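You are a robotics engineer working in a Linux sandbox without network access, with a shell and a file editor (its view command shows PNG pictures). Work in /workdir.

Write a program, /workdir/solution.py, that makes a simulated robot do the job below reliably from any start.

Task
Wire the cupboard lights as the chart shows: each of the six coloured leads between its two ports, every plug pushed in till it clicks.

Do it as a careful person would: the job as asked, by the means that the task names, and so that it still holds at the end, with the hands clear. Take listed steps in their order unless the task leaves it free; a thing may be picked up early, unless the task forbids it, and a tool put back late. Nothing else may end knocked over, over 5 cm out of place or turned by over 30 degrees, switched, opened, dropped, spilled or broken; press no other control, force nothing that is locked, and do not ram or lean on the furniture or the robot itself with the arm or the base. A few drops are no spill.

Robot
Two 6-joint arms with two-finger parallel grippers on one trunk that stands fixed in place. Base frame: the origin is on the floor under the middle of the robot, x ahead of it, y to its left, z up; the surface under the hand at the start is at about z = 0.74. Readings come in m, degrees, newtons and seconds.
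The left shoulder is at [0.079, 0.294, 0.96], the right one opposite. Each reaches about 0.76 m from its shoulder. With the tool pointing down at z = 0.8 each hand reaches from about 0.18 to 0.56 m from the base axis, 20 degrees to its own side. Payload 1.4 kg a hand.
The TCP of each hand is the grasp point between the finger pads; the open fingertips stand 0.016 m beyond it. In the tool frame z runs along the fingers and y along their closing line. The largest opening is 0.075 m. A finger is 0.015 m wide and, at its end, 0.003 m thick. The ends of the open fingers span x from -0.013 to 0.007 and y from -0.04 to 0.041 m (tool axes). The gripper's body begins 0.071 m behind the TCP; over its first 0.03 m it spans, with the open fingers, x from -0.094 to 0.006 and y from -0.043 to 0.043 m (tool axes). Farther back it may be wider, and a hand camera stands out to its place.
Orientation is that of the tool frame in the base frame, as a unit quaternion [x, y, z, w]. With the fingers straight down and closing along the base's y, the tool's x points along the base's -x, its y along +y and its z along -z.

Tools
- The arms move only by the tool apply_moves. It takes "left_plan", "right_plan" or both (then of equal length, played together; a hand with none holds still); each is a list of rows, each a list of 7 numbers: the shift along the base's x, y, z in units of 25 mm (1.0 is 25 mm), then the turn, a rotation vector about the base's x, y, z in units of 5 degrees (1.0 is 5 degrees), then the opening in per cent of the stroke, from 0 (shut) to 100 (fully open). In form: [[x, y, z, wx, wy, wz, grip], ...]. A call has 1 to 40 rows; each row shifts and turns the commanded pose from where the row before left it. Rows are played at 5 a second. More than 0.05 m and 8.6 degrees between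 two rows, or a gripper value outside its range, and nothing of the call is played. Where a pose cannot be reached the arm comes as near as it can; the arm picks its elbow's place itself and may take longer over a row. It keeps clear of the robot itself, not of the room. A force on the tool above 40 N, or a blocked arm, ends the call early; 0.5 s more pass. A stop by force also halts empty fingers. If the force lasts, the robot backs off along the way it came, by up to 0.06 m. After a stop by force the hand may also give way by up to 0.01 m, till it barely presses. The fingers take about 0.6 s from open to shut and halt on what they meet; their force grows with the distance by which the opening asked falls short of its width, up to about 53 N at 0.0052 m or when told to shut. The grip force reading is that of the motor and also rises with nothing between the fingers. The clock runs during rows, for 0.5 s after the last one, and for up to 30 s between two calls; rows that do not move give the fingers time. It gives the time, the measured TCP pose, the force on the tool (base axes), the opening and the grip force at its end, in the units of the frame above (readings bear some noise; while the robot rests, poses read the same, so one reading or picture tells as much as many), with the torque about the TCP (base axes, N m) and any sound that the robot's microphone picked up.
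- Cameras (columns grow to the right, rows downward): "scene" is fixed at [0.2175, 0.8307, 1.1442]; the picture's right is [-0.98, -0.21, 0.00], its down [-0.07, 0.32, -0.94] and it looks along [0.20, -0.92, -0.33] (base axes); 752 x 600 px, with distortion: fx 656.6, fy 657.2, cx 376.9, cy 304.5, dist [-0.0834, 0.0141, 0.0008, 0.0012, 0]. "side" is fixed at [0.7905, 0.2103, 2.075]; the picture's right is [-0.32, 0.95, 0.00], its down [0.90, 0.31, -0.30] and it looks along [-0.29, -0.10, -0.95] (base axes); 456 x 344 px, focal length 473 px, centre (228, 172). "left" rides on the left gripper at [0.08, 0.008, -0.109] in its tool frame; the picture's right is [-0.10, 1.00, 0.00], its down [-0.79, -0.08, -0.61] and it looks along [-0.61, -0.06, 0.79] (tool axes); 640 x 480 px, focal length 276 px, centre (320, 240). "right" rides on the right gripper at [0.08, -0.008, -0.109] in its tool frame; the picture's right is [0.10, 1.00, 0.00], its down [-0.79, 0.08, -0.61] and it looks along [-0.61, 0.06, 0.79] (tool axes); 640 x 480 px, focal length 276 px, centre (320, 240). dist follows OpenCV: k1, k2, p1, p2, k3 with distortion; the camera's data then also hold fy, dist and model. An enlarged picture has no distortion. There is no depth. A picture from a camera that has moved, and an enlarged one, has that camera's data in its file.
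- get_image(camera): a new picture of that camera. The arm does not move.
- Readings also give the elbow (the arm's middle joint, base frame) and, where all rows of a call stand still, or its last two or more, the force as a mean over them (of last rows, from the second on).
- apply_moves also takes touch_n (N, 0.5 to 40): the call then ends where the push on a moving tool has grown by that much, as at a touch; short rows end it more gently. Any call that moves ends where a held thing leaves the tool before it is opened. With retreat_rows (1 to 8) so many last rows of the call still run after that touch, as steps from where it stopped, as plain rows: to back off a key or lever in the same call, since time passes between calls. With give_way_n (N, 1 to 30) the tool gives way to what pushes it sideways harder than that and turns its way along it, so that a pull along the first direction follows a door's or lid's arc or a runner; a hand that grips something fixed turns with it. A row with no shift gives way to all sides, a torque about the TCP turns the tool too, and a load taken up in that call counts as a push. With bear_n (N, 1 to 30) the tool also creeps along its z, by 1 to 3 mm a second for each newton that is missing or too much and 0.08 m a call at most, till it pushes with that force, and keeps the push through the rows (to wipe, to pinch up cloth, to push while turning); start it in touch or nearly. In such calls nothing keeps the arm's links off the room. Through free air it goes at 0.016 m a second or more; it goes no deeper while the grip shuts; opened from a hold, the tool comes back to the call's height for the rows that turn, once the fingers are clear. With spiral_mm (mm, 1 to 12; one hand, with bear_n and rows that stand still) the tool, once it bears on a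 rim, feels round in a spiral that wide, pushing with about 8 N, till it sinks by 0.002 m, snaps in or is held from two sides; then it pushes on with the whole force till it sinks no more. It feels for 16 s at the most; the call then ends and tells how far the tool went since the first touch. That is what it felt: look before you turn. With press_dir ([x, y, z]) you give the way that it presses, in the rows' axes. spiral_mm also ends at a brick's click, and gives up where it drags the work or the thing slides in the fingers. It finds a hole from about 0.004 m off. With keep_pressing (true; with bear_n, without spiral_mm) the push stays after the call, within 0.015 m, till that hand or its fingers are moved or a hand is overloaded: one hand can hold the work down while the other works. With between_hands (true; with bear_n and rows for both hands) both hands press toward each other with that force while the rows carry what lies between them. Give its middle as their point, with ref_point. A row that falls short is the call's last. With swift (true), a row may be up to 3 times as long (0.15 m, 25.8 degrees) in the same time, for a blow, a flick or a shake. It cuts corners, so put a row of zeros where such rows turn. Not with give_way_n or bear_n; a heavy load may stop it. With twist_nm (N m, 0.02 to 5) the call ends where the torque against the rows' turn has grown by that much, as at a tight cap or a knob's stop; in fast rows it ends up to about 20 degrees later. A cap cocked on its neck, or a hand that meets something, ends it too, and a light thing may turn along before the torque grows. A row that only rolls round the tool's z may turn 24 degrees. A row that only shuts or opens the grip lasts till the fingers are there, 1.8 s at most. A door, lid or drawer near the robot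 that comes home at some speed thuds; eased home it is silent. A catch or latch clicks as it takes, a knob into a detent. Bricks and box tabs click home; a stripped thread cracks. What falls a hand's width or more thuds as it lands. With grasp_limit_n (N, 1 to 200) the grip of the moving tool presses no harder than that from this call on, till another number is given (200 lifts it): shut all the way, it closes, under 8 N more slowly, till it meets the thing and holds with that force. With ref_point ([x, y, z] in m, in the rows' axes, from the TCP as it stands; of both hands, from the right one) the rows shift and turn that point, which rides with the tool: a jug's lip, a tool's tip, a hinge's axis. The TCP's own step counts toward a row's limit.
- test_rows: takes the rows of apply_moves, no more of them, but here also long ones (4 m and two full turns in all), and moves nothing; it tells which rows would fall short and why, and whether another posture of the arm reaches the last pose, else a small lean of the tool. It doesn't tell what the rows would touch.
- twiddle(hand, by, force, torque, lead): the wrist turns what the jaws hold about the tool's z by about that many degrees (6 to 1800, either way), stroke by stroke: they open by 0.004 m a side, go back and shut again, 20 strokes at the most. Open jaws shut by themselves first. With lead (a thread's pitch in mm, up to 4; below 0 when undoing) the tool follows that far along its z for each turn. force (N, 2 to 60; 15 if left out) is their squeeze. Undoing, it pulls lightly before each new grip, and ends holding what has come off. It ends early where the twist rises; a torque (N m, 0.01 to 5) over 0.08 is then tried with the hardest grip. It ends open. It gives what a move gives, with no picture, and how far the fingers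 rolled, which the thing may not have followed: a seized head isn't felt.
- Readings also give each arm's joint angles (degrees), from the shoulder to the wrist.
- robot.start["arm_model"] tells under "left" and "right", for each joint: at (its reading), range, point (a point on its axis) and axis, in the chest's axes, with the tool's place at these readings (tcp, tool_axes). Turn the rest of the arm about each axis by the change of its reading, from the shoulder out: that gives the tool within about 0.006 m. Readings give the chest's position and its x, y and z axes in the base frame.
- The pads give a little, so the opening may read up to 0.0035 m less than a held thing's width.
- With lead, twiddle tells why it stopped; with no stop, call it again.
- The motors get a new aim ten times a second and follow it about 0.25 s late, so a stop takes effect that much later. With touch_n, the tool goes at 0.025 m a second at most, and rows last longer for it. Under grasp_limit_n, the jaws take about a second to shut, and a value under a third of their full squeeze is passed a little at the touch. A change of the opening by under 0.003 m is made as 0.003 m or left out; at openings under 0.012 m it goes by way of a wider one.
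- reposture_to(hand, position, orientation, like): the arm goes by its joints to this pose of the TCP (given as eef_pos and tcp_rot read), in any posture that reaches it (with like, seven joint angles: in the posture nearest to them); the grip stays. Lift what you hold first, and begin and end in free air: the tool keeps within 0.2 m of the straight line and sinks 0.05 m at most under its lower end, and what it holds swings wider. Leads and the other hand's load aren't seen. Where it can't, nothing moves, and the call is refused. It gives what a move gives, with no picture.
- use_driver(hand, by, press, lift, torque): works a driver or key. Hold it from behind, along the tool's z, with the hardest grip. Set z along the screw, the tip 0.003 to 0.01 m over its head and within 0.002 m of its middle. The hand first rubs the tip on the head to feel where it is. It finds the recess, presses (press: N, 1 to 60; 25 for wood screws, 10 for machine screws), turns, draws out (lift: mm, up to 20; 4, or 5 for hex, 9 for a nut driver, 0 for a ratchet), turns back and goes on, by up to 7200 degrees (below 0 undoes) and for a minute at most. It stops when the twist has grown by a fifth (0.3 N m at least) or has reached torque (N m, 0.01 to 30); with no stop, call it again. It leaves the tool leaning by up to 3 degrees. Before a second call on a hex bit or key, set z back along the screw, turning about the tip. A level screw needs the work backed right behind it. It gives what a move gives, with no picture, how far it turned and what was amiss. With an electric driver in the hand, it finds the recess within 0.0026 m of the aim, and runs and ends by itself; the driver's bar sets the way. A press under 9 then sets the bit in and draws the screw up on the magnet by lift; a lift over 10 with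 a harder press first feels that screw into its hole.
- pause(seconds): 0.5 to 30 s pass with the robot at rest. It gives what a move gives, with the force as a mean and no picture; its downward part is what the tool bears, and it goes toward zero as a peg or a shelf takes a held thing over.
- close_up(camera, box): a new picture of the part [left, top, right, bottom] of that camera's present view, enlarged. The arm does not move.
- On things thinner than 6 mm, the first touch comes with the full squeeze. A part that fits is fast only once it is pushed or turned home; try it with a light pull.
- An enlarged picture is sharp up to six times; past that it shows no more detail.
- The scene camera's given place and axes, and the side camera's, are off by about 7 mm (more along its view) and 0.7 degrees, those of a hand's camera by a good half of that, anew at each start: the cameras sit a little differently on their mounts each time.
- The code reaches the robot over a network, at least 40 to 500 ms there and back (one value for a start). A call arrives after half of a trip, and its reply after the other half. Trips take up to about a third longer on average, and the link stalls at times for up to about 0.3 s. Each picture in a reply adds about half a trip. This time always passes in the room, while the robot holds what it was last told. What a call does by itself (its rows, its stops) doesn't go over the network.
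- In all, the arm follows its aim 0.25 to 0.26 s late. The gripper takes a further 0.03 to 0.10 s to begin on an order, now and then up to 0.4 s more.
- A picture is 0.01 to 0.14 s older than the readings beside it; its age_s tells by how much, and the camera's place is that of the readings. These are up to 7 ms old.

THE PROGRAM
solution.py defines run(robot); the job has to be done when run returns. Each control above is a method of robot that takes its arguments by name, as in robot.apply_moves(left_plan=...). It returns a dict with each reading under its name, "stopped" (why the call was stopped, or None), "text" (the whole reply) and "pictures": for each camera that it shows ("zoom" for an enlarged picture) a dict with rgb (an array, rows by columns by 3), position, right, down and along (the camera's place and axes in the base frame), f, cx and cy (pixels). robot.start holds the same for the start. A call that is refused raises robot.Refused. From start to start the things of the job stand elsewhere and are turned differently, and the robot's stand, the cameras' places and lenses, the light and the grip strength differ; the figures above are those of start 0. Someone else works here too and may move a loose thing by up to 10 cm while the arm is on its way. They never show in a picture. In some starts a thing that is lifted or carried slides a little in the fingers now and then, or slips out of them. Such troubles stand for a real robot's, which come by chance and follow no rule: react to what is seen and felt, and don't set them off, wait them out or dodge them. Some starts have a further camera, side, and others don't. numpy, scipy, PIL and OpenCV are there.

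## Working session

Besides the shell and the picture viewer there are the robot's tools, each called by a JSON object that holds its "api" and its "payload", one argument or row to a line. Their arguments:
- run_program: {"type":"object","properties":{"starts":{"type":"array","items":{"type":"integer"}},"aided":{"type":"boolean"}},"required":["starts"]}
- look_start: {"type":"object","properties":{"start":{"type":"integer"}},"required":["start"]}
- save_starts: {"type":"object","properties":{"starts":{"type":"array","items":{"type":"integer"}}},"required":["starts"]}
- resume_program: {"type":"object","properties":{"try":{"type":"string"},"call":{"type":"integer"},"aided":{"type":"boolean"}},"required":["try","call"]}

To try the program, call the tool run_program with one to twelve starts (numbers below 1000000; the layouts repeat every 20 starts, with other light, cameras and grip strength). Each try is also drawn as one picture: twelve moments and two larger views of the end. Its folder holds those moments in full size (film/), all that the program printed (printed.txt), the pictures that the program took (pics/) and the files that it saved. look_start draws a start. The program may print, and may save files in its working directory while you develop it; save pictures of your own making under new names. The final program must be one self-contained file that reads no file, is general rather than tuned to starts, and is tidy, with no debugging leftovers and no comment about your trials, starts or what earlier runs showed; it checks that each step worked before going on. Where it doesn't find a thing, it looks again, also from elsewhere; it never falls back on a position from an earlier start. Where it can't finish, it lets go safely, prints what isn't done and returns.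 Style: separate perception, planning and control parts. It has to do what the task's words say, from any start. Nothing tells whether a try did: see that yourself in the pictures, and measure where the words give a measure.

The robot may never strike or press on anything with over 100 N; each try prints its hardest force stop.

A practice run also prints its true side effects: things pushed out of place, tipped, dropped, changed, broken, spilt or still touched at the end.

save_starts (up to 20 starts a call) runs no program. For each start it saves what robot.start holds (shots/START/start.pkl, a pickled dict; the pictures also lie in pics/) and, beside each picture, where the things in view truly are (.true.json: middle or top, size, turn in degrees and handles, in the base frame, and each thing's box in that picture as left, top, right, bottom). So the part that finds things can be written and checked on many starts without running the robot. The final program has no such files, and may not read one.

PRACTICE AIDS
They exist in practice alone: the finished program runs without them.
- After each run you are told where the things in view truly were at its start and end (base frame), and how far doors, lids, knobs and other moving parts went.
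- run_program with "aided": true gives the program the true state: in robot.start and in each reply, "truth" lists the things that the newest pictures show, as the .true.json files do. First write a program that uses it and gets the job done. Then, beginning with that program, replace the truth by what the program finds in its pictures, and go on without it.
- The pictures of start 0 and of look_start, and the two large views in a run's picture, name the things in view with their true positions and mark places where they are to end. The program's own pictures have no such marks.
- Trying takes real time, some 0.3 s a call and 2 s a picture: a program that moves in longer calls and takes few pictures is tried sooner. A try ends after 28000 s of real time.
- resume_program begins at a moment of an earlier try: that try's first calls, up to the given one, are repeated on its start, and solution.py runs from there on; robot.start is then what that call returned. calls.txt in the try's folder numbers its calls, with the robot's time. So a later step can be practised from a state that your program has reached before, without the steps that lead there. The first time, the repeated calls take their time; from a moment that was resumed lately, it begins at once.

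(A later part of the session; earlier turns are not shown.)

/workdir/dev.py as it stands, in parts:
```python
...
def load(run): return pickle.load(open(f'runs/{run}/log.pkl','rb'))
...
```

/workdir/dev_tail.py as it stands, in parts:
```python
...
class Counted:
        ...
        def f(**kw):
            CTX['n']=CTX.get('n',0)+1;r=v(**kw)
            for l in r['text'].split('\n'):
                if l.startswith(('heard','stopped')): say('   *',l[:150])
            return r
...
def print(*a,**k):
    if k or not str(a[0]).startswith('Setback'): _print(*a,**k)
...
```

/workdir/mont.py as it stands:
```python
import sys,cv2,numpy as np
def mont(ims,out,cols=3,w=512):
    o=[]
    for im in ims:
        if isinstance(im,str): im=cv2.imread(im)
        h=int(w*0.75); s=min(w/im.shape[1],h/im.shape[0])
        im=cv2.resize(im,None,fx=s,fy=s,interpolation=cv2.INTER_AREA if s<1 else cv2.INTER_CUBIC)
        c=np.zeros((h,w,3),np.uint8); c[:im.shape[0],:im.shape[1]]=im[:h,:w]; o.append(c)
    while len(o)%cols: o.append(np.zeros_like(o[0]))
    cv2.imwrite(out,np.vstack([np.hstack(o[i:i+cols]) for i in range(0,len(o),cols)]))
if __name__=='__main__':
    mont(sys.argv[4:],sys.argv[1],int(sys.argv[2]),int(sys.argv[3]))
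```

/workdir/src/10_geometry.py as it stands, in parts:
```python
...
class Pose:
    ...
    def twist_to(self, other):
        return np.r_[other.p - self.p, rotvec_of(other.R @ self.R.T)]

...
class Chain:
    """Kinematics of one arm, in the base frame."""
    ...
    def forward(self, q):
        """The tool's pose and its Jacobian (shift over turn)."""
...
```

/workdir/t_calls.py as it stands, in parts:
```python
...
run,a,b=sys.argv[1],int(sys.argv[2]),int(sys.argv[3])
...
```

```bash
cd /workdir && cat src/30_plugs.py src/35_fingers.py src/20_ports.py
```

```text
# --------------------------------------------------------------------------------------
# Perception: leads and plugs
# A plug's frame has its origin in the middle of the body and its x along the pin.
# --------------------------------------------------------------------------------------
def circle(x, radius, count=16):
    angles = np.arange(count) * 2 * np.pi / count
    return np.c_[np.full(count, x), radius * np.cos(angles), radius * np.sin(angles)]


def rounded_box(size, radius):
    directions = unit(np.array([d for d in itertools.product((0, 1), repeat=3) if any(d)], float))
    corner = np.array(size) / 2 - radius + radius * directions
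    return np.vstack([corner * signs for signs in itertools.product((-1, 1), repeat=3)])


BODY_POINTS = rounded_box((BODY_LENGTH, BODY_WIDTH, BODY_WIDTH), BODY_ROUNDING)
SLEEVE_END = -BODY_LENGTH / 2 - SLEEVE_LENGTH
SLEEVE_POINTS = np.vstack([circle(-BODY_LENGTH / 2, SLEEVE_RADII[0]), circle(SLEEVE_END, SLEEVE_RADII[1])])
TAIL_POINTS = np.vstack([circle(SLEEVE_END, CORD_RADIUS), circle(SLEEVE_END - 0.012, CORD_RADIUS)])


def pin_tip(colour):
    return np.array([BODY_LENGTH / 2 + PIN_LENGTH[colour], 0.0, 0.0])


def lying_plug(x, y, yaw):
    return Pose(heading(yaw), np.array([x, y, BODY_WIDTH / 2]))


def plug_at(port, colour, tip_offset, lean=np.zeros(3)):
    """A plug that points into a port, its pin's tip this far from the port's mouth."""
    return Pose(turn(lean), PORTS[port] + tip_offset - turn(lean) @ pin_tip(colour))


def seated_plug(port):
    return Pose(np.eye(3), PORTS[port] - [BODY_LENGTH / 2, 0, 0])


def fill_hull(image, pixels, value=1):
    hull = cv2.convexHull(np.round(np.clip(pixels - 0.5, -5e4, 5e4) * 16).astype(np.int32))
    cv2.fillConvexPoly(image, hull, value, shift=4)


def hand_mask(view, tool, gap, margin):
    """The pixels that the hand itself takes up, widened by a margin in metres."""
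    mask = np.zeros(view.rgb.shape[:2], np.uint8)
    for side in (-1, 1):
        fill_hull(mask, view.project(tool((FINGER_HULL + [0, gap / 2, 0]) * [1, side, 1])))
    fill_hull(mask, view.project(tool(HAND_BODY_HULL)))
    return cv2.distanceTransform(1 - mask, cv2.DIST_L2, 3) <= margin * view.f / 0.14


def plug_mask(view, plugs, margin):
    """The pixels that these plugs take up, widened by a margin in pixels."""
    mask = np.zeros(view.rgb.shape[:2], np.uint8)
    for plug, part in itertools.product(plugs, (BODY_POINTS, SLEEVE_POINTS)):
        fill_hull(mask, view.project(plug(part)))
    return cv2.distanceTransform(1 - mask, cv2.DIST_L2, 3) <= margin


def ramp(values, zero, one):
    return np.clip((values - zero) / (one - zero), 0, 1)


def shade_and_chroma(rgb):
    logs = np.log(rgb.astype(np.float32) + 4)
    return np.stack([logs.mean(-1), logs[..., 0] - logs[..., 1], logs[..., 2] - logs[..., 1]], -1)


def table_colour(view, hidden):
    """Shade and chroma of the lit table top in front of the board, or None if it is hidden."""
    x, y = np.meshgrid(np.arange(-0.25, -0.01, 0.002), np.arange(-0.65, 0.02, 0.002))
    pixels = view.project(np.stack([x, y, 0 * x], -1))
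    seen = view.covers(pixels) & (sample(hidden.astype(np.uint8), pixels) == 0)
    colours = shade_and_chroma(sample(view.rgb, pixels))[seen]
    wooden = colours[(np.abs(colours[:, 1] - 0.2) < 0.22) & (np.abs(colours[:, 2] + 0.38) < 0.28)]
    if len(wooden) < 40:
        return None
    return np.r_[np.percentile(wooden[:, 0], 70), np.median(wooden[:, 1:], axis=0)]


def greyness(rgb, table):
    """How much greyer than the wood each pixel is: a shadow is dark too, but keeps the wood's hue."""
    chroma = shade_and_chroma(rgb)[..., 1:] - table[1:].astype(np.float32)
    return cv2.GaussianBlur(chroma @ np.float32(unit(np.array(CHROMA["black"]))), (0, 0), 0.8)


def colour_shares(rgb, table):
    """For each lead, how much of its colour each pixel has, from 0 to 1."""
    relative = shade_and_chroma(rgb) - table.astype(np.float32)
    shade, chroma = relative[..., 0], relative[..., 1:]
    strength = np.linalg.norm(chroma, axis=-1)
    shares = {}
    for colour in CHART.keys() - {"black"}:
        size = float(np.hypot(*CHROMA[colour]))
        along = chroma @ (np.float32(CHROMA[colour]) / size)
        shares[colour] = (ramp(along / (strength + 1e-6), 0.87, 0.93) * ramp(along / size, 0.2, 0.65)
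                          * ramp(shade, -2.2, -1.8))
    coloured = ndimage.maximum_filter(cv2.GaussianBlur(np.max(list(shares.values()), axis=0), (0, 0), 0.7), 3)
    dark = ramp(strength, 0.62, 0.47) * ramp(shade, -0.4, -0.75) * ramp(coloured, 0.7, 0.25)
    shares["black"] = dark * np.maximum(ramp(greyness(rgb, table), 0.05, 0.19), 0.25 * ramp(shade, -1.1, -1.6))
    return shares


class TableMap:
    """What one picture shows of the leads, as seen from above."""
    STEP = 0.001
    ORIGIN = np.array([-0.46, -0.88])
    SHAPE = (470, 1130)
    LEVEL = 0.005
    CORD_STEP = 0.005

    def __init__(self, view, hidden, table):
        self.view = view
        points = self.point(*np.indices(self.SHAPE))
        pixels = view.project(points)
        self.seen = view.covers(pixels, 2) & (sample(hidden.astype(np.uint8), pixels) == 0)
        self.seen &= points[..., 0] < BASE_PLATE_X
        self.picture_shares = colour_shares(view.rgb, table)
        self.shares = {colour: sample(share, pixels) * self.seen for colour, share in self.picture_shares.items()}
        self.grey = sample(ramp(greyness(view.rgb, table), 0.1, 0.2), pixels) * self.seen

    @classmethod
    def point(cls, row, column):
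        return np.stack([cls.ORIGIN[0] + cls.STEP * row, cls.ORIGIN[1] + cls.STEP * column,
                         cls.LEVEL + 0.0 * row], -1)

    @classmethod
    def cell(cls, points):
        return (points[..., :2] - cls.ORIGIN) / cls.STEP

    @classmethod
    def at(cls, image, points):
        """A map's values at these points."""
        return sample(image, cls.cell(points)[None, :, ::-1] + 0.5)[0]

    def flat(self, points):
        """Where points above the table show in the map."""
        return self.view.on_plane(self.view.project(points), 2, self.LEVEL)

    def clutter(self, colour):
        """How much of the other leads shows in each cell."""
        others = np.max([share for other, share in self.shares.items() if other != colour], axis=0)
        return cv2.GaussianBlur(others, (0, 0), 1.5)

    def cord(self, colour, plug, length):
        """Follow the cord from a plug's sleeve, also beneath others, for this length at most."""
        own = cv2.GaussianBlur(self.shares[colour], (0, 0), 1.2)
        gain = np.maximum(own - 0.4, 0.35 * np.maximum(ramp(self.clutter(colour), 0.0, 0.3), ~self.seen) - 0.4)
        gain = gain.astype(np.float32)
        start, ahead = self.flat(plug([[SLEEVE_END, 0, 0], [SLEEVE_END - 0.01, 0, 0]]))[:, :2]
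        bends = np.radians(np.arange(-24, 25, 6))
        paths, bearings, scores = start[None, None], np.array([np.arctan2(*(ahead - start)[::-1])]), np.zeros(1)
        best_score, best = 0.0, paths[0]
        for _ in range(int(length / self.CORD_STEP)):
            parent = np.repeat(np.arange(len(paths)), len(bends))
            bend = np.tile(bends, len(paths))
            bearings = bearings[parent] + bend
            ends = paths[parent, -1] + self.CORD_STEP * np.c_[np.cos(bearings), np.sin(bearings)]
            scores = scores[parent] + self.at(gain, ends) - 1.5 * bend ** 2
            order = np.argsort(-scores)
            states = np.round(np.c_[ends / 0.002, bearings / 0.2])[order]
            kept = order[np.sort(np.unique(states, axis=0, return_index=True)[1])[:300]]
            paths = np.concatenate([paths[parent[kept]], ends[kept, None]], axis=1)
            bearings, scores = bearings[kept], scores[kept]
            if scores[0] > best_score:
                best_score, best = scores[0], paths[0]
        return best

    def plugs(self, colour):
        """Plugs of this colour that lie on the table, as (rating, pose), the best first."""
        share = self.shares[colour]
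        disc = cv2.getStructuringElement(cv2.MORPH_ELLIPSE, (13, 13)).astype(np.float32)
        solid = cv2.GaussianBlur(cv2.filter2D(share, -1, disc / disc.sum()), (0, 0), 3)
        wide = cv2.blur(np.maximum(share, self.grey), (41, 41)) / (cv2.blur(np.float32(self.seen), (41, 41)) + 0.01)
        peaks = (solid == ndimage.maximum_filter(solid, 13)) & (solid > 0.4) & (wide < 0.6)
        cells = sorted(zip(*np.nonzero(peaks)), key=lambda cell: wide[cell] - solid[cell])[:14]
        found = []
        for rating, pose in sorted((self._match(colour, *cell) for cell in cells), key=lambda m: -m[0]):
            if all(np.linalg.norm(pose.p - other.p) > 0.013 for _, other in found):
                found.append((rating, pose))
        return found

    def _match(self, colour, row, column, half=44, reach=8):
        """The lying plug near a cell whose outline best fits the colour there. The sides of a
        black plug mirror the wood, so only its top counts."""
        shown = BODY_POINTS[BODY_POINTS[:, 2] > 0] if colour == "black" else BODY_POINTS
        size = (2 * (half + reach) + 1,) * 2
        patch = cv2.getRectSubPix(self.shares[colour], size, (float(column), float(row)))
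        seen = cv2.getRectSubPix(self.seen.astype(np.float32), size, (float(column), float(row)))
        centre = self.point(row, column)
        best = (-1.0, None)
        for yaw in range(-180, 180, 10):
            pose = lying_plug(centre[0], centre[1], yaw)
            body, top, sleeve, tail = masks = np.zeros((4, 2 * half + 1, 2 * half + 1), np.uint8)
            for mask, part in zip(masks, (BODY_POINTS, shown, SLEEVE_POINTS, TAIL_POINTS)):
                fill_hull(mask, (self.cell(self.flat(pose(part))) - [row, column] + half + 0.5)[:, ::-1])
            around = (cv2.distanceTransform(1 - (body | sleeve), cv2.DIST_L2, 3) < 5) & ~masks.any(0)
            inside = np.float32(top | sleeve | tail)
            rating = (cv2.matchTemplate(patch, inside / inside.sum(), cv2.TM_CCORR)
                      - cv2.matchTemplate(patch + 0.3 * (1 - seen), np.float32(around / around.sum()), cv2.TM_CCORR))
            r, c = np.unravel_index(rating.argmax(), rating.shape)
            if rating[r, c] > best[0]:
                best = (float(rating[r, c]), pose.shifted(self.STEP * np.array([r - reach, c - reach, 0])))
        return best


def outline(view, pose, spacing):
    """Points on a plug's visible outline: their places in the plug, pixels and outward normals."""
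    parts = [(points, view.project(pose(points))) for points in (BODY_POINTS, SLEEVE_POINTS, TAIL_POINTS)]
    orders = [cv2.convexHull(pixels.astype(np.float32), returnPoints=False).ravel() for _, pixels in parts]
    places, normals = [], []
    for index, (points, pixels) in enumerate(parts[:2]):
        order = orders[index]
        others = [parts[i][1][orders[i]].astype(np.float32) for i in range(3) if i != index]
        for a, b in zip(order, np.roll(order, -1)):
            edge = pixels[b] - pixels[a]
            count = int(round(np.linalg.norm(edge) / spacing))
            for share in (np.arange(count) + 0.5) / max(count, 1):
                normal = unit(np.array([edge[1], -edge[0]]))
                normal *= np.sign(normal @ (pixels[a] - pixels.mean(0)))
                probe = pixels[a] + share * edge + spacing * normal
                if all(cv2.pointPolygonTest(other, tuple(map(float, probe)), True) < -spacing for other in others):
                    places.append(points[a] + share * (points[b] - points[a]))
                    normals.append(normal)
    places = np.array(places)
    return places, view.project(pose(places)), np.array(normals)


def edge_offsets(logs, share, pixels, normals, reach, width, faith):
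    """How far out along each normal the lead's colour ends, and how clear that edge is.
    Gloss can hide the colour, so any other edge counts too, with the weight `faith`."""
    step = max(0.5, width / 4)
    span, count = int(round(width / step)), int(np.ceil(reach / step))
    offsets = np.arange(-count - span, count + span + 1) * step
    lines = pixels[:, None] + offsets[None, :, None] * normals[:, None]
    colours, own = sample(logs, lines), sample(share, lines, outside=np.nan)
    slope = np.r_[np.linspace(0.3, 1, span), 0, -np.linspace(1, 0.3, span)]
    contrast = np.linalg.norm(ndimage.correlate1d(colours, slope / np.abs(slope).sum() * 2, axis=1), axis=-1)
    flank = np.r_[np.ones(span), 0, -np.ones(span)] / span
    ending = np.nan_to_num(ndimage.correlate1d(own, flank, axis=1))
    clarity = (np.clip(ending, faith, 1) * np.sqrt(contrast))[:, span:-span]
    best = clarity.argmax(1)
    rows = np.arange(len(pixels))
    a, b, c = (clarity[rows, np.clip(best + k, 0, 2 * count)] for k in (-1, 0, 1))
    fraction = 0.5 * (a - c) / np.minimum(a - 2 * b + c, -1e-6)
    clear = np.where((best > 0) & (best < 2 * count), np.clip((b - 0.12) / 0.25, 0, 1), 0)
    return (best - count + fraction) * step, clear


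def fit_plug(view, share, prior, doubt, faith=0.0):
    """Fit a plug's outline to a picture.

    `doubt` holds the prior's uncertainty along and about the plug's own axes. Returns the
    pose, and how much of the outline lies on an edge at the picture's upper and lower end.
    """
    logs = np.log(view.rgb.astype(np.float32) + 8)
    scale = view.f / np.linalg.norm(prior.p - view.pose.p)
    pose, state = prior, np.zeros(6)
    for reach in (0.004, 0.0025, 0.0015, 0.001, 0.001):
        places, pixels, normals = outline(view, pose, 0.001 * scale)
        offsets, clear = edge_offsets(logs, share, pixels, normals, reach * scale, max(1.5, 0.0007 * scale), faith)
        by_point = -np.einsum("nk,nkj->nj", normals, view.pixel_jacobian(pose(places)).reshape(-1, 2, 6)[..., :3])
        by_point = by_point @ prior.R / scale
        jacobian = np.c_[by_point, np.cross(places @ (prior.R.T @ pose.R).T, by_point)]
        step, tolerance = np.zeros(6), max(reach / 3, 0.5 / scale)
        for _ in range(4):
            miss = offsets / scale - jacobian @ step
            weight = clear / (1 + (miss / tolerance) ** 2) ** 2 / 0.0004 ** 2
            step = np.linalg.solve((jacobian.T * weight) @ jacobian + np.diag(doubt ** -2.0),
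                                   jacobian.T @ (weight * offsets / scale) - state / doubt ** 2)
        state = state + step
        pose = prior @ Pose(turn(state[3:]), state[:3])
    on_edge = (clear > 0.3) & (np.abs(miss) < max(0.0006, 0.8 / scale))
    return pose, [on_edge[end].sum() / max(end.sum(), 1) for end in (normals[:, 1] < -0.7, normals[:, 1] > 0.7)]


def plug_in_hand(view, share, tool, gap, held):
    """How a plug sits in the fingers, which fix its sides, or None if it isn't made out."""
    share = share * ~(hand_mask(view, tool, gap, 0.0) & ~plug_mask(view, [tool @ held], 0))
    doubt = np.array([0.002, 0.0007, 0.002, 0.01, 0.1, 0.01])
    plug, support = fit_plug(view, share, tool @ held, doubt, 0.4)
    if min(support) < 0.5 or abs(held.twist_to(tool.inverse() @ plug)[4]) < np.radians(2.5):
        doubt[4] = 0.005        # nothing shows that it has turned
        plug, support = fit_plug(view, share, tool @ held, doubt, 0.4)
    return tool.inverse() @ plug if max(support) > 0.5 else None


# --------------------------------------------------------------------------------------
# Perception: the fingertips
# --------------------------------------------------------------------------------------
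def finger_apexes(view, tool, gap, backgrounds):
    """The pixels of both fingertips, or None. The brightest of several pictures leaves only
    the fingers dark."""
    brightest = np.max([cv2.GaussianBlur(log_grey(rgb), (0, 0), 0.5) for rgb in backgrounds], axis=0)
    step, apexes = 0.0002, []
    rows, columns = np.mgrid[-80:141, -90:91] * step
    for side in (-1, 1):
        apex = tool((FINGER_APEX + [0, gap / 2, 0]) * [1, side, 1])
        across = tool.R[:, 1]
        down = unit(np.cross(apex - view.pose.p, across))
        down *= np.sign(down @ view.pose.R[:, 1])
        pixels = view.project(apex + columns[..., None] * across + rows[..., None] * down)
        patch = np.exp(sample(brightest, pixels))
        dark, light = np.percentile(patch[-60:], 10), np.median(patch[:50])
        if light < 1.8 * dark:
            return None
        labels, _ = ndimage.label(ndimage.binary_opening(patch < 0.55 * dark + 0.45 * light, np.ones((5, 5))))
        touching = labels[-1][labels[-1] > 0]
        if not len(touching):
            return None
        finger = labels == np.bincount(touching).argmax()
        top = finger.any(1).argmax()
        if top == 0 or top > 160 or not 0.003 < step * finger[top + 20].sum() < 0.009:
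            return None
        column = np.nonzero(finger[top + 3:top + 10])[1].mean()
        apexes.append(view.project(apex + (column - 90) * step * across + (top - 80.5) * step * down))
    return np.array(apexes)


def seat_shift(view, tool, gap, apexes):
    """The shift of the camera, in the tool's axes, that puts the fingertips at these pixels."""
    points = tool((FINGER_APEX + [0, gap / 2, 0]) * [[1, -1, 1], [1, 1, 1]])
    across = [np.eye(3) - np.outer(ray, ray) for ray in unit(view.rays(apexes))]
    camera = np.linalg.solve(sum(across), sum(a @ point for a, point in zip(across, points)))
    return tool.R.T @ (camera - view.pose.p)


# --------------------------------------------------------------------------------------
# Perception: ports
# --------------------------------------------------------------------------------------
FACE_STEP = 0.0004      # size of a pixel in pictures rectified onto the devices' fronts
PORT_PATCH = 17         # half width of a port's patch, in such pixels
PATCH_RADII = FACE_STEP * np.hypot(*np.mgrid[-PORT_PATCH:PORT_PATCH + 1, -PORT_PATCH:PORT_PATCH + 1])


def log_grey(rgb):
    return np.log(cv2.cvtColor(rgb, cv2.COLOR_RGB2GRAY).astype(np.float32) + 8)


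def face_points(centre, half_y, half_z):
    """A grid on the devices' front plane, as the robot faces it."""
    rows, columns = np.mgrid[-half_z:half_z + 1, -half_y:half_y + 1]
    return centre - FACE_STEP * np.stack([0 * rows, columns, rows], -1)


def port_response(face, hole_radius):
    """By how much a collar is brighter than the hole in it, at each pixel."""
    weight = np.clip((COLLAR_RADIUS - PATCH_RADII) / 0.0008 + 0.5, 0, 1)
    kernel = np.clip((PATCH_RADII - hole_radius) / 0.0008 + 0.5, 0, 1)
    kernel = (kernel - np.average(kernel, weights=weight)) * weight
    return cv2.filter2D(face, -1, (2 * kernel / np.abs(kernel).sum()).astype(np.float32))


def roundness(face, row, column, radius):
    """The share of a patch's contrast that is the same in all directions."""
    patch = cv2.getRectSubPix(face, PATCH_RADII.shape, (float(column), float(row)))
    inside = PATCH_RADII < radius
    values, ring = patch[inside], np.round(PATCH_RADII[inside] / FACE_STEP).astype(int)
    profile = np.bincount(ring, values) / np.bincount(ring)
    return 1 - np.var(values - profile[ring]) / (np.var(values) + 1e-6)


def peak_near(response, row, column, reach):
    """The sub-pixel place and height of the highest peak within reach, if there is one."""
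    window = response[row - reach:row + reach + 1, column - reach:column + reach + 1]
    r, c = np.unravel_index(window.argmax(), window.shape)
    if min(r, c) == 0 or max(r, c) == 2 * reach:
        return None
    shift = [0.5 * (a - b) / min(a - 2 * window[r, c] + b, -1e-9)
             for a, b in ((window[r - 1, c], window[r + 1, c]), (window[r, c - 1], window[r, c + 1]))]
    return row - reach + r + shift[0], column - reach + c + shift[1], window[r, c]


def track_ports(view, ports, doubt):
    """The pixels of those of these empty ports that show within `doubt` of where expected."""
    grey = log_grey(view.rgb)
    reach = int(doubt / FACE_STEP)
    half = reach + PORT_PATCH + 1
    found = {}
    for port in ports:
        sight = PORTS[port] - view.pose.p
        scale = view.f * unit(sight)[0] / np.linalg.norm(sight)
        if scale < 420 or not view.covers(view.project(PORTS[port]), 0.007 * scale):
            continue
        face = sample(grey, view.project(face_points(PORTS[port], half, half)))
        peak = peak_near(port_response(face, HOLE_RADIUS[port]), half, half, reach)
        if peak and peak[2] > 0.2 and roundness(face, peak[0], peak[1], 0.0048) > 0.72:
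            found[port] = view.project(PORTS[port] - FACE_STEP * np.array([0, peak[1] - half, peak[0] - half]))
    return found


def port_candidates(view, depth):
    """Pixels of everything that looks like a port, if the board's front is at about this x."""
    pixels = view.project(face_points(np.array([depth, view.pose.p[1], PORT_HEIGHT]), 900, 170))
    face = sample(log_grey(view.rgb), pixels)
    response = np.maximum(port_response(face, 0.002), port_response(face, 0.003))
    peaks = (response == ndimage.maximum_filter(response, 15)) & (response > 0.2) & view.covers(pixels, 6)
    rated = [(roundness(face, r, c, 0.0062), r, c) for r, c in zip(*np.nonzero(peaks))]
    return np.array([pixels[r, c] for rating, r, c in sorted(rated, reverse=True)[:30] if rating > 0.55])


def match_row(view, depth):
    """The candidates that best fit the spacing of the row of ports: a score and {port: pixel}."""
    pixels = port_candidates(view, depth)
    best_score, best = 0.0, {}
    if len(pixels) < 5:
        return best_score, best
    rays, along = unit(view.rays(pixels)), -PORTS[:, 1]
    rows = set()
    for a, b in itertools.combinations(rays, 2):
        row = np.abs(rays @ unit(np.cross(a, b))) < 2.0 / view.f
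        if row.sum() >= 5:
            rows.add(tuple(np.flatnonzero(row)))
    for row, yaw in itertools.product(map(np.array, rows), np.arange(-30, 30.1, 1.0)):
        local = rays[row] @ heading(yaw)
        spread = -local[:, 1] / local[:, 0]
        i, j = np.nonzero(spread[None] > spread[:, None] + 0.25)
        k, m = np.triu_indices(len(along), 2)
        distance = (along[m] - along[k])[None] / (spread[j] - spread[i])[:, None]
        offset = along[k][None] - distance * spread[i][:, None]
        sensible = np.abs(distance + view.pose.p[0] - depth) < 0.07
        if not sensible.any():
            continue
        placed = distance[sensible][:, None] * spread + offset[sensible][:, None]
        misses = np.abs(placed[:, :, None] - along)
        scores = np.exp(-(misses.min(1) / 0.002) ** 2).sum(1)
        if scores.max() > best_score:
            best_score, miss = scores.max(), misses[scores.argmax()]
            best = {port: pixels[row[miss[:, port].argmin()]]
                    for port in range(len(along)) if miss[:, port].min() < 0.003}
    return best_score, best


def identify_ports(view):
    """Pick the row of ports out of a picture, knowing its place only roughly."""
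    score, ports = max((match_row(view, depth) for depth in (-0.05, 0.0, 0.05)), key=lambda match: match[0])
    return ports if score > 6.2 else {}
```

```bash
cd /workdir && cat dev.py summ.py; ls runs | tail -30; cat pics_at.py
```

```text
import pickle,time,sys,glob,json
exec(''.join(open(f).read() for f in sorted(glob.glob('src/[0-9]*.py'))))
from mont import mont
np.set_printoptions(precision=4,suppress=True,linewidth=200)
def campose(p): return Pose(turn(rotvec_of(np.array([p['right'],p['down'],p['along']]).T)),np.array(p['position']))
def draw_plug(im,view,pose,col=(255,255,255),k=1,colour=None):
    for pts in (BODY_POINTS,SLEEVE_POINTS):
        h=cv2.convexHull(np.round((view.project(pose(pts))*k-0.5)*16).astype(np.int32));cv2.polylines(im,[h],True,col,1,cv2.LINE_AA,4)
    if colour:
        t=view.project(pose(pin_tip(colour)-[PIN_RADIUS[colour],0,0]))*k-0.5;r=PIN_RADIUS[colour]*view.f*k/np.linalg.norm(pose(pin_tip(colour))-view.pose.p)
        cv2.circle(im,(int(t[0]*16),int(t[1]*16)),int(r*16),col,1,cv2.LINE_AA,4)
def mkview(d): return View(d['rgb'],d['f'],d['centre'],d['q'],Pose(*d['pose']))
def mkview(d):
    rgb=d['rgb'] if d['rgb'].ndim==3 else cv2.imdecode(d['rgb'],1)
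    return View(rgb,d['f'],d['centre'],d['q'],Pose(*d['pose']))
def load(run): return pickle.load(open(f'runs/{run}/log.pkl','rb'))
def topview(v,y0=0.13,y1=-0.77,x0=0.06,x1=-0.3,step=0.001):
    x,y=np.meshgrid(np.arange(x0,x1,-step),np.arange(y0,y1,-step),indexing='ij');P=np.stack([x,y,0*x+0.005],-1)
    im=sample(v.rgb,v.project(P),outside=0)[...,::-1].copy();f=lambda p:(int((y0-p[1])/step),int((x0-p[0])/step))
    return im,f
def bright(im): return np.clip((im/255.)**0.7*255,0,255).astype(np.uint8)
import sys,re,glob
for pat in sys.argv[1:]:
  for path in sorted(glob.glob(f'/workdir/runs/{pat}*/log.txt')):
    print('==',path.split('/')[-2]);cur='';last=0;ff=''
    for l in open(path):
        l=re.sub(r' +',' ',l.rstrip()).replace('[ ','[').replace(' ]',']')
        if ' CAL ' in l: print(l[:150])
        if 'PICK' in l or 'DRAG' in l or 'CHECK' in l and '{' in l or ' END' in l:
            if cur: print(cur)
            cur=l.replace('PICK ','').replace('along -9 open 26 ','')
        elif ' fit front' in l:
            m=re.findall(r'-?\d+\.\d*',l);ff=ff or ' |f%s,%s p%s s%s'%(m[0],m[2],m[4],m[6])
        elif 'hold err' in l: cur+=' z'+l.split(']')[1].split()[-1]+(' gap'+l.split('gap ')[1].split()[0] if not 0.0105<float(l.split('gap ')[1].split()[0])<0.0135 else '')
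        elif 'PLUG' in l: cur+=' ->'+l.split()[-1]
        elif ' push ' in l:
            cur+=ff;ff=''
            p=float(l.split()[2]);t=l.split('tip ')[1].split(' goal')[0]
            if p==3: cur+=' m'+t
            if p>3: last=p;cur+=' '+t.strip('[').split()[0]
            if p<0: cur+=' pull%d'%-p
        elif 'heard' in l and 'snap' not in l: cur+=' *'+l.split('heard: ')[1]
        elif 'stopped' in l and 'SETBACK' not in l: cur+=' *STOP'
        elif 'SEATED' in l: cur+=' OK%d'%last
        elif 'SETBACK' in l: print(cur+ff,'\n   !!',l[:130]);cur='';ff=''
        elif 'NOTE' in l: cur+=' <'+l.split('NOTE ')[1]+'>'
    print(cur)
007_start0
008_start0
009_start0
009_start3
010_start3
011_start0
011_start3
011_start5
011_start6
012_start0
012_start5
012_start6
013_start0
013_start3
013_start5
013_start6
014_start0
014_start11
014_start3
014_start5
014_start6
014_start8
015_start0
015_start5
016_start0
016_start11
016_start3
016_start5
016_start6
016_start8
from dev import *
ims=[]
for arg in sys.argv[1:]:
  run,ns=arg.split(':');L=load(run)
  for rng in ns.split(','):
    a,b=(map(int,rng.split('-')) if '-' in rng else (int(rng),)*2);done=set()
    for r in L:
      if r.get('v') is not None and a<=r['n']<=b and r['n'] not in done:
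        done.add(r['n']);v=mkview(r['v']);im=bright(v.rgb[...,::-1]).copy()
        if 'plug' in r: draw_plug(im,v,Pose(*r['plug']),(0,255,255))
        cv2.putText(im,'%s %d %s %s'%(run[9:],r['n'],r['tag'],r.get('stage','')),(2,24),0,.9,(255,255,255),2);ims.append(im)
print(len(ims));mont(ims[:20],'v/l.png',4 if len(ims)<=16 else 5,480 if len(ims)<=16 else 400)
```

```bash
cd /workdir && cat t_calls.py; cat > t_stale.py <<'E'
from dev import *
st=pickle.load(open('shots/0/start.pkl','rb'))
for run in sys.argv[1:]:
    L=load(run);ch={s:Chain(st,s) for s in('left','right')};D=[];out=[]
    for r in L:
        if r['tag']=='call' and r['tool'][1][2]>0.06:
            c=ch[r['side']];a=c.forward(r['aims'][-1])[0];b=c.forward(r['q'])[0];t=a.twist_to(b);d=np.linalg.norm(t[:3])*1e3;D.append([d,np.degrees(np.linalg.norm(t[3:])),t[2]*1e3,np.linalg.norm(t[:2])*1e3])
            if d>11: out.append('%d%s:%.0f(e%.0f x%.0f y%.0f)'%(r['n'],r['side'][0],d,np.degrees(r['q'][2]),b.p[0]*1e3,b.p[1]*1e3))
    D=np.array(D);print(run,'pct50/90/97',np.percentile(D,[50,90,97],axis=0).round(1).T.tolist());print('  ',' '.join(out[:14]))
E
python t_stale.py 016_start0 016_start3 016_start5 016_start6 016_start8 016_start11; head -30 runs/016_start11/calls.txt | cut -c1-200; ls runs/016_start11
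```

```text
from dev import *
run,a,b=sys.argv[1],int(sys.argv[2]),int(sys.argv[3])
for r in load(run):
    if r['tag']=='call' and a<=r['n']<=b: print(r['n'],r['side'],len(r['aims']),'q',np.degrees(r['q']).round(1),'lead',np.degrees(r['aims'][-1]-r['q']).round(1),'tool',(r['tool'][1]*1e3).round(0),'F',r['F'],'t %.1f'%r['time'])
016_start0 pct50/90/97 [[6.2, 11.7, 13.7], [0.7, 1.2, 1.4], [3.4, 11.0, 12.9], [3.7, 5.4, 6.4]]
   43l:12(e86 x490 y22) 246l:11(e92 x513 y98) 264l:12(e92 x514 y99) 281l:11(e93 x513 y100) 283l:12(e94 x511 y100) 299l:13(e92 x514 y99) 319l:11(e94 x511 y99) 505l:12(e115 x479 y192) 577l:12(e92 x513 y98) 579l:11(e94 x510 y98) 594l:12(e92 x513 y98) 610l:12(e92 x514 y98) 611l:11(e94 x510 y99) 626l:13(e92 x514 y98)
016_start3 pct50/90/97 [[5.7, 8.7, 10.2], [0.7, 1.1, 1.3], [2.0, 6.7, 7.3], [3.5, 6.4, 7.1]]
   20r:13(e98 x493 y-81) 27l:12(e113 x400 y8) 43l:15(e63 x484 y-87)
016_start5 pct50/90/97 [[5.2, 11.8, 18.9], [0.8, 2.1, 2.5], [1.8, 7.1, 8.6], [3.1, 8.6, 10.5]]
   43l:13(e52 x432 y-138) 62l:30(e143 x316 y137) 63l:26(e98 x307 y418) 151r:12(e121 x459 y-201) 155r:12(e120 x467 y-200) 156r:12(e120 x465 y-200) 157r:14(e121 x462 y-201) 173r:13(e119 x468 y-200) 174r:11(e120 x464 y-202) 175r:15(e120 x463 y-201) 187r:11(e122 x456 y-202) 191r:12(e119 x468 y-199) 192r:12(e120 x462 y-200) 193r:13(e121 x461 y-202)
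016_start6 pct50/90/97 [[7.3, 13.2, 14.1], [1.0, 2.6, 2.7], [2.6, 8.8, 9.8], [4.9, 10.1, 11.4]]
   140r:14(e124 x468 y-327) 141r:14(e125 x468 y-326) 142r:13(e127 x465 y-325) 155r:11(e128 x459 y-326) 158r:12(e124 x467 y-327) 159r:12(e126 x467 y-326) 160r:13(e126 x466 y-325) 161r:15(e126 x463 y-326) 173r:13(e128 x459 y-324) 177r:14(e125 x468 y-326) 178r:13(e127 x463 y-326) 194r:14(e124 x468 y-327) 195r:14(e126 x469 y-326) 196r:14(e126 x464 y-325)
016_start8 pct50/90/97 [[4.2, 7.9, 8.9], [0.7, 1.0, 1.2], [0.7, 6.5, 7.6], [2.7, 4.8, 6.7]]
   43l:12(e77 x431 y-89)
016_start11 pct50/90/97 [[4.8, 12.6, 35.8], [0.7, 2.6, 3.2], [0.5, 6.2, 9.1], [3.0, 9.6, 10.7]]
   534r:36(e98 x376 y-127) 536r:36(e95 x288 y-2) 538r:36(e102 x392 y-213) 540r:42(e99 x322 y-431) 541l:15(e99 x321 y-130) 553l:14(e117 x314 y-83) 555r:36(e95 x393 y-148) 558r:41(e99 x394 y-192) 568r:13(e123 x448 y-195) 625r:13(e131 x461 y-295) 628r:15(e130 x467 y-295) 629r:15(e131 x467 y-294) 630r:15(e133 x460 y-295) 655r:14(e133 x459 y-296)
1 2.5 s apply_moves
2 4.6 s apply_moves
3 4.8 s get_image
4 6.6 s apply_moves
5 6.8 s get_image
6 8.6 s apply_moves
7 8.8 s get_image
8 10.6 s apply_moves
9 10.8 s get_image
10 13.1 s apply_moves
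11 13.3 s get_image
12 15.3 s apply_moves
13 15.5 s get_image
14 17.3 s apply_moves
15 17.4 s get_image
16 19.8 s apply_moves
17 20.0 s get_image
18 22.8 s apply_moves
19 22.9 s get_image
20 25.7 s apply_moves
21 25.9 s get_image
22 28.9 s apply_moves
23 29.1 s get_image
24 32.4 s apply_moves
25 35.4 s apply_moves
26 35.5 s get_image
27 37.4 s apply_moves
28 37.6 s get_image
29 39.4 s apply_moves
30 39.6 s get_image
calls.txt
film
film.png
log.pkl
log.txt
pics
printed.txt
solution.py
```

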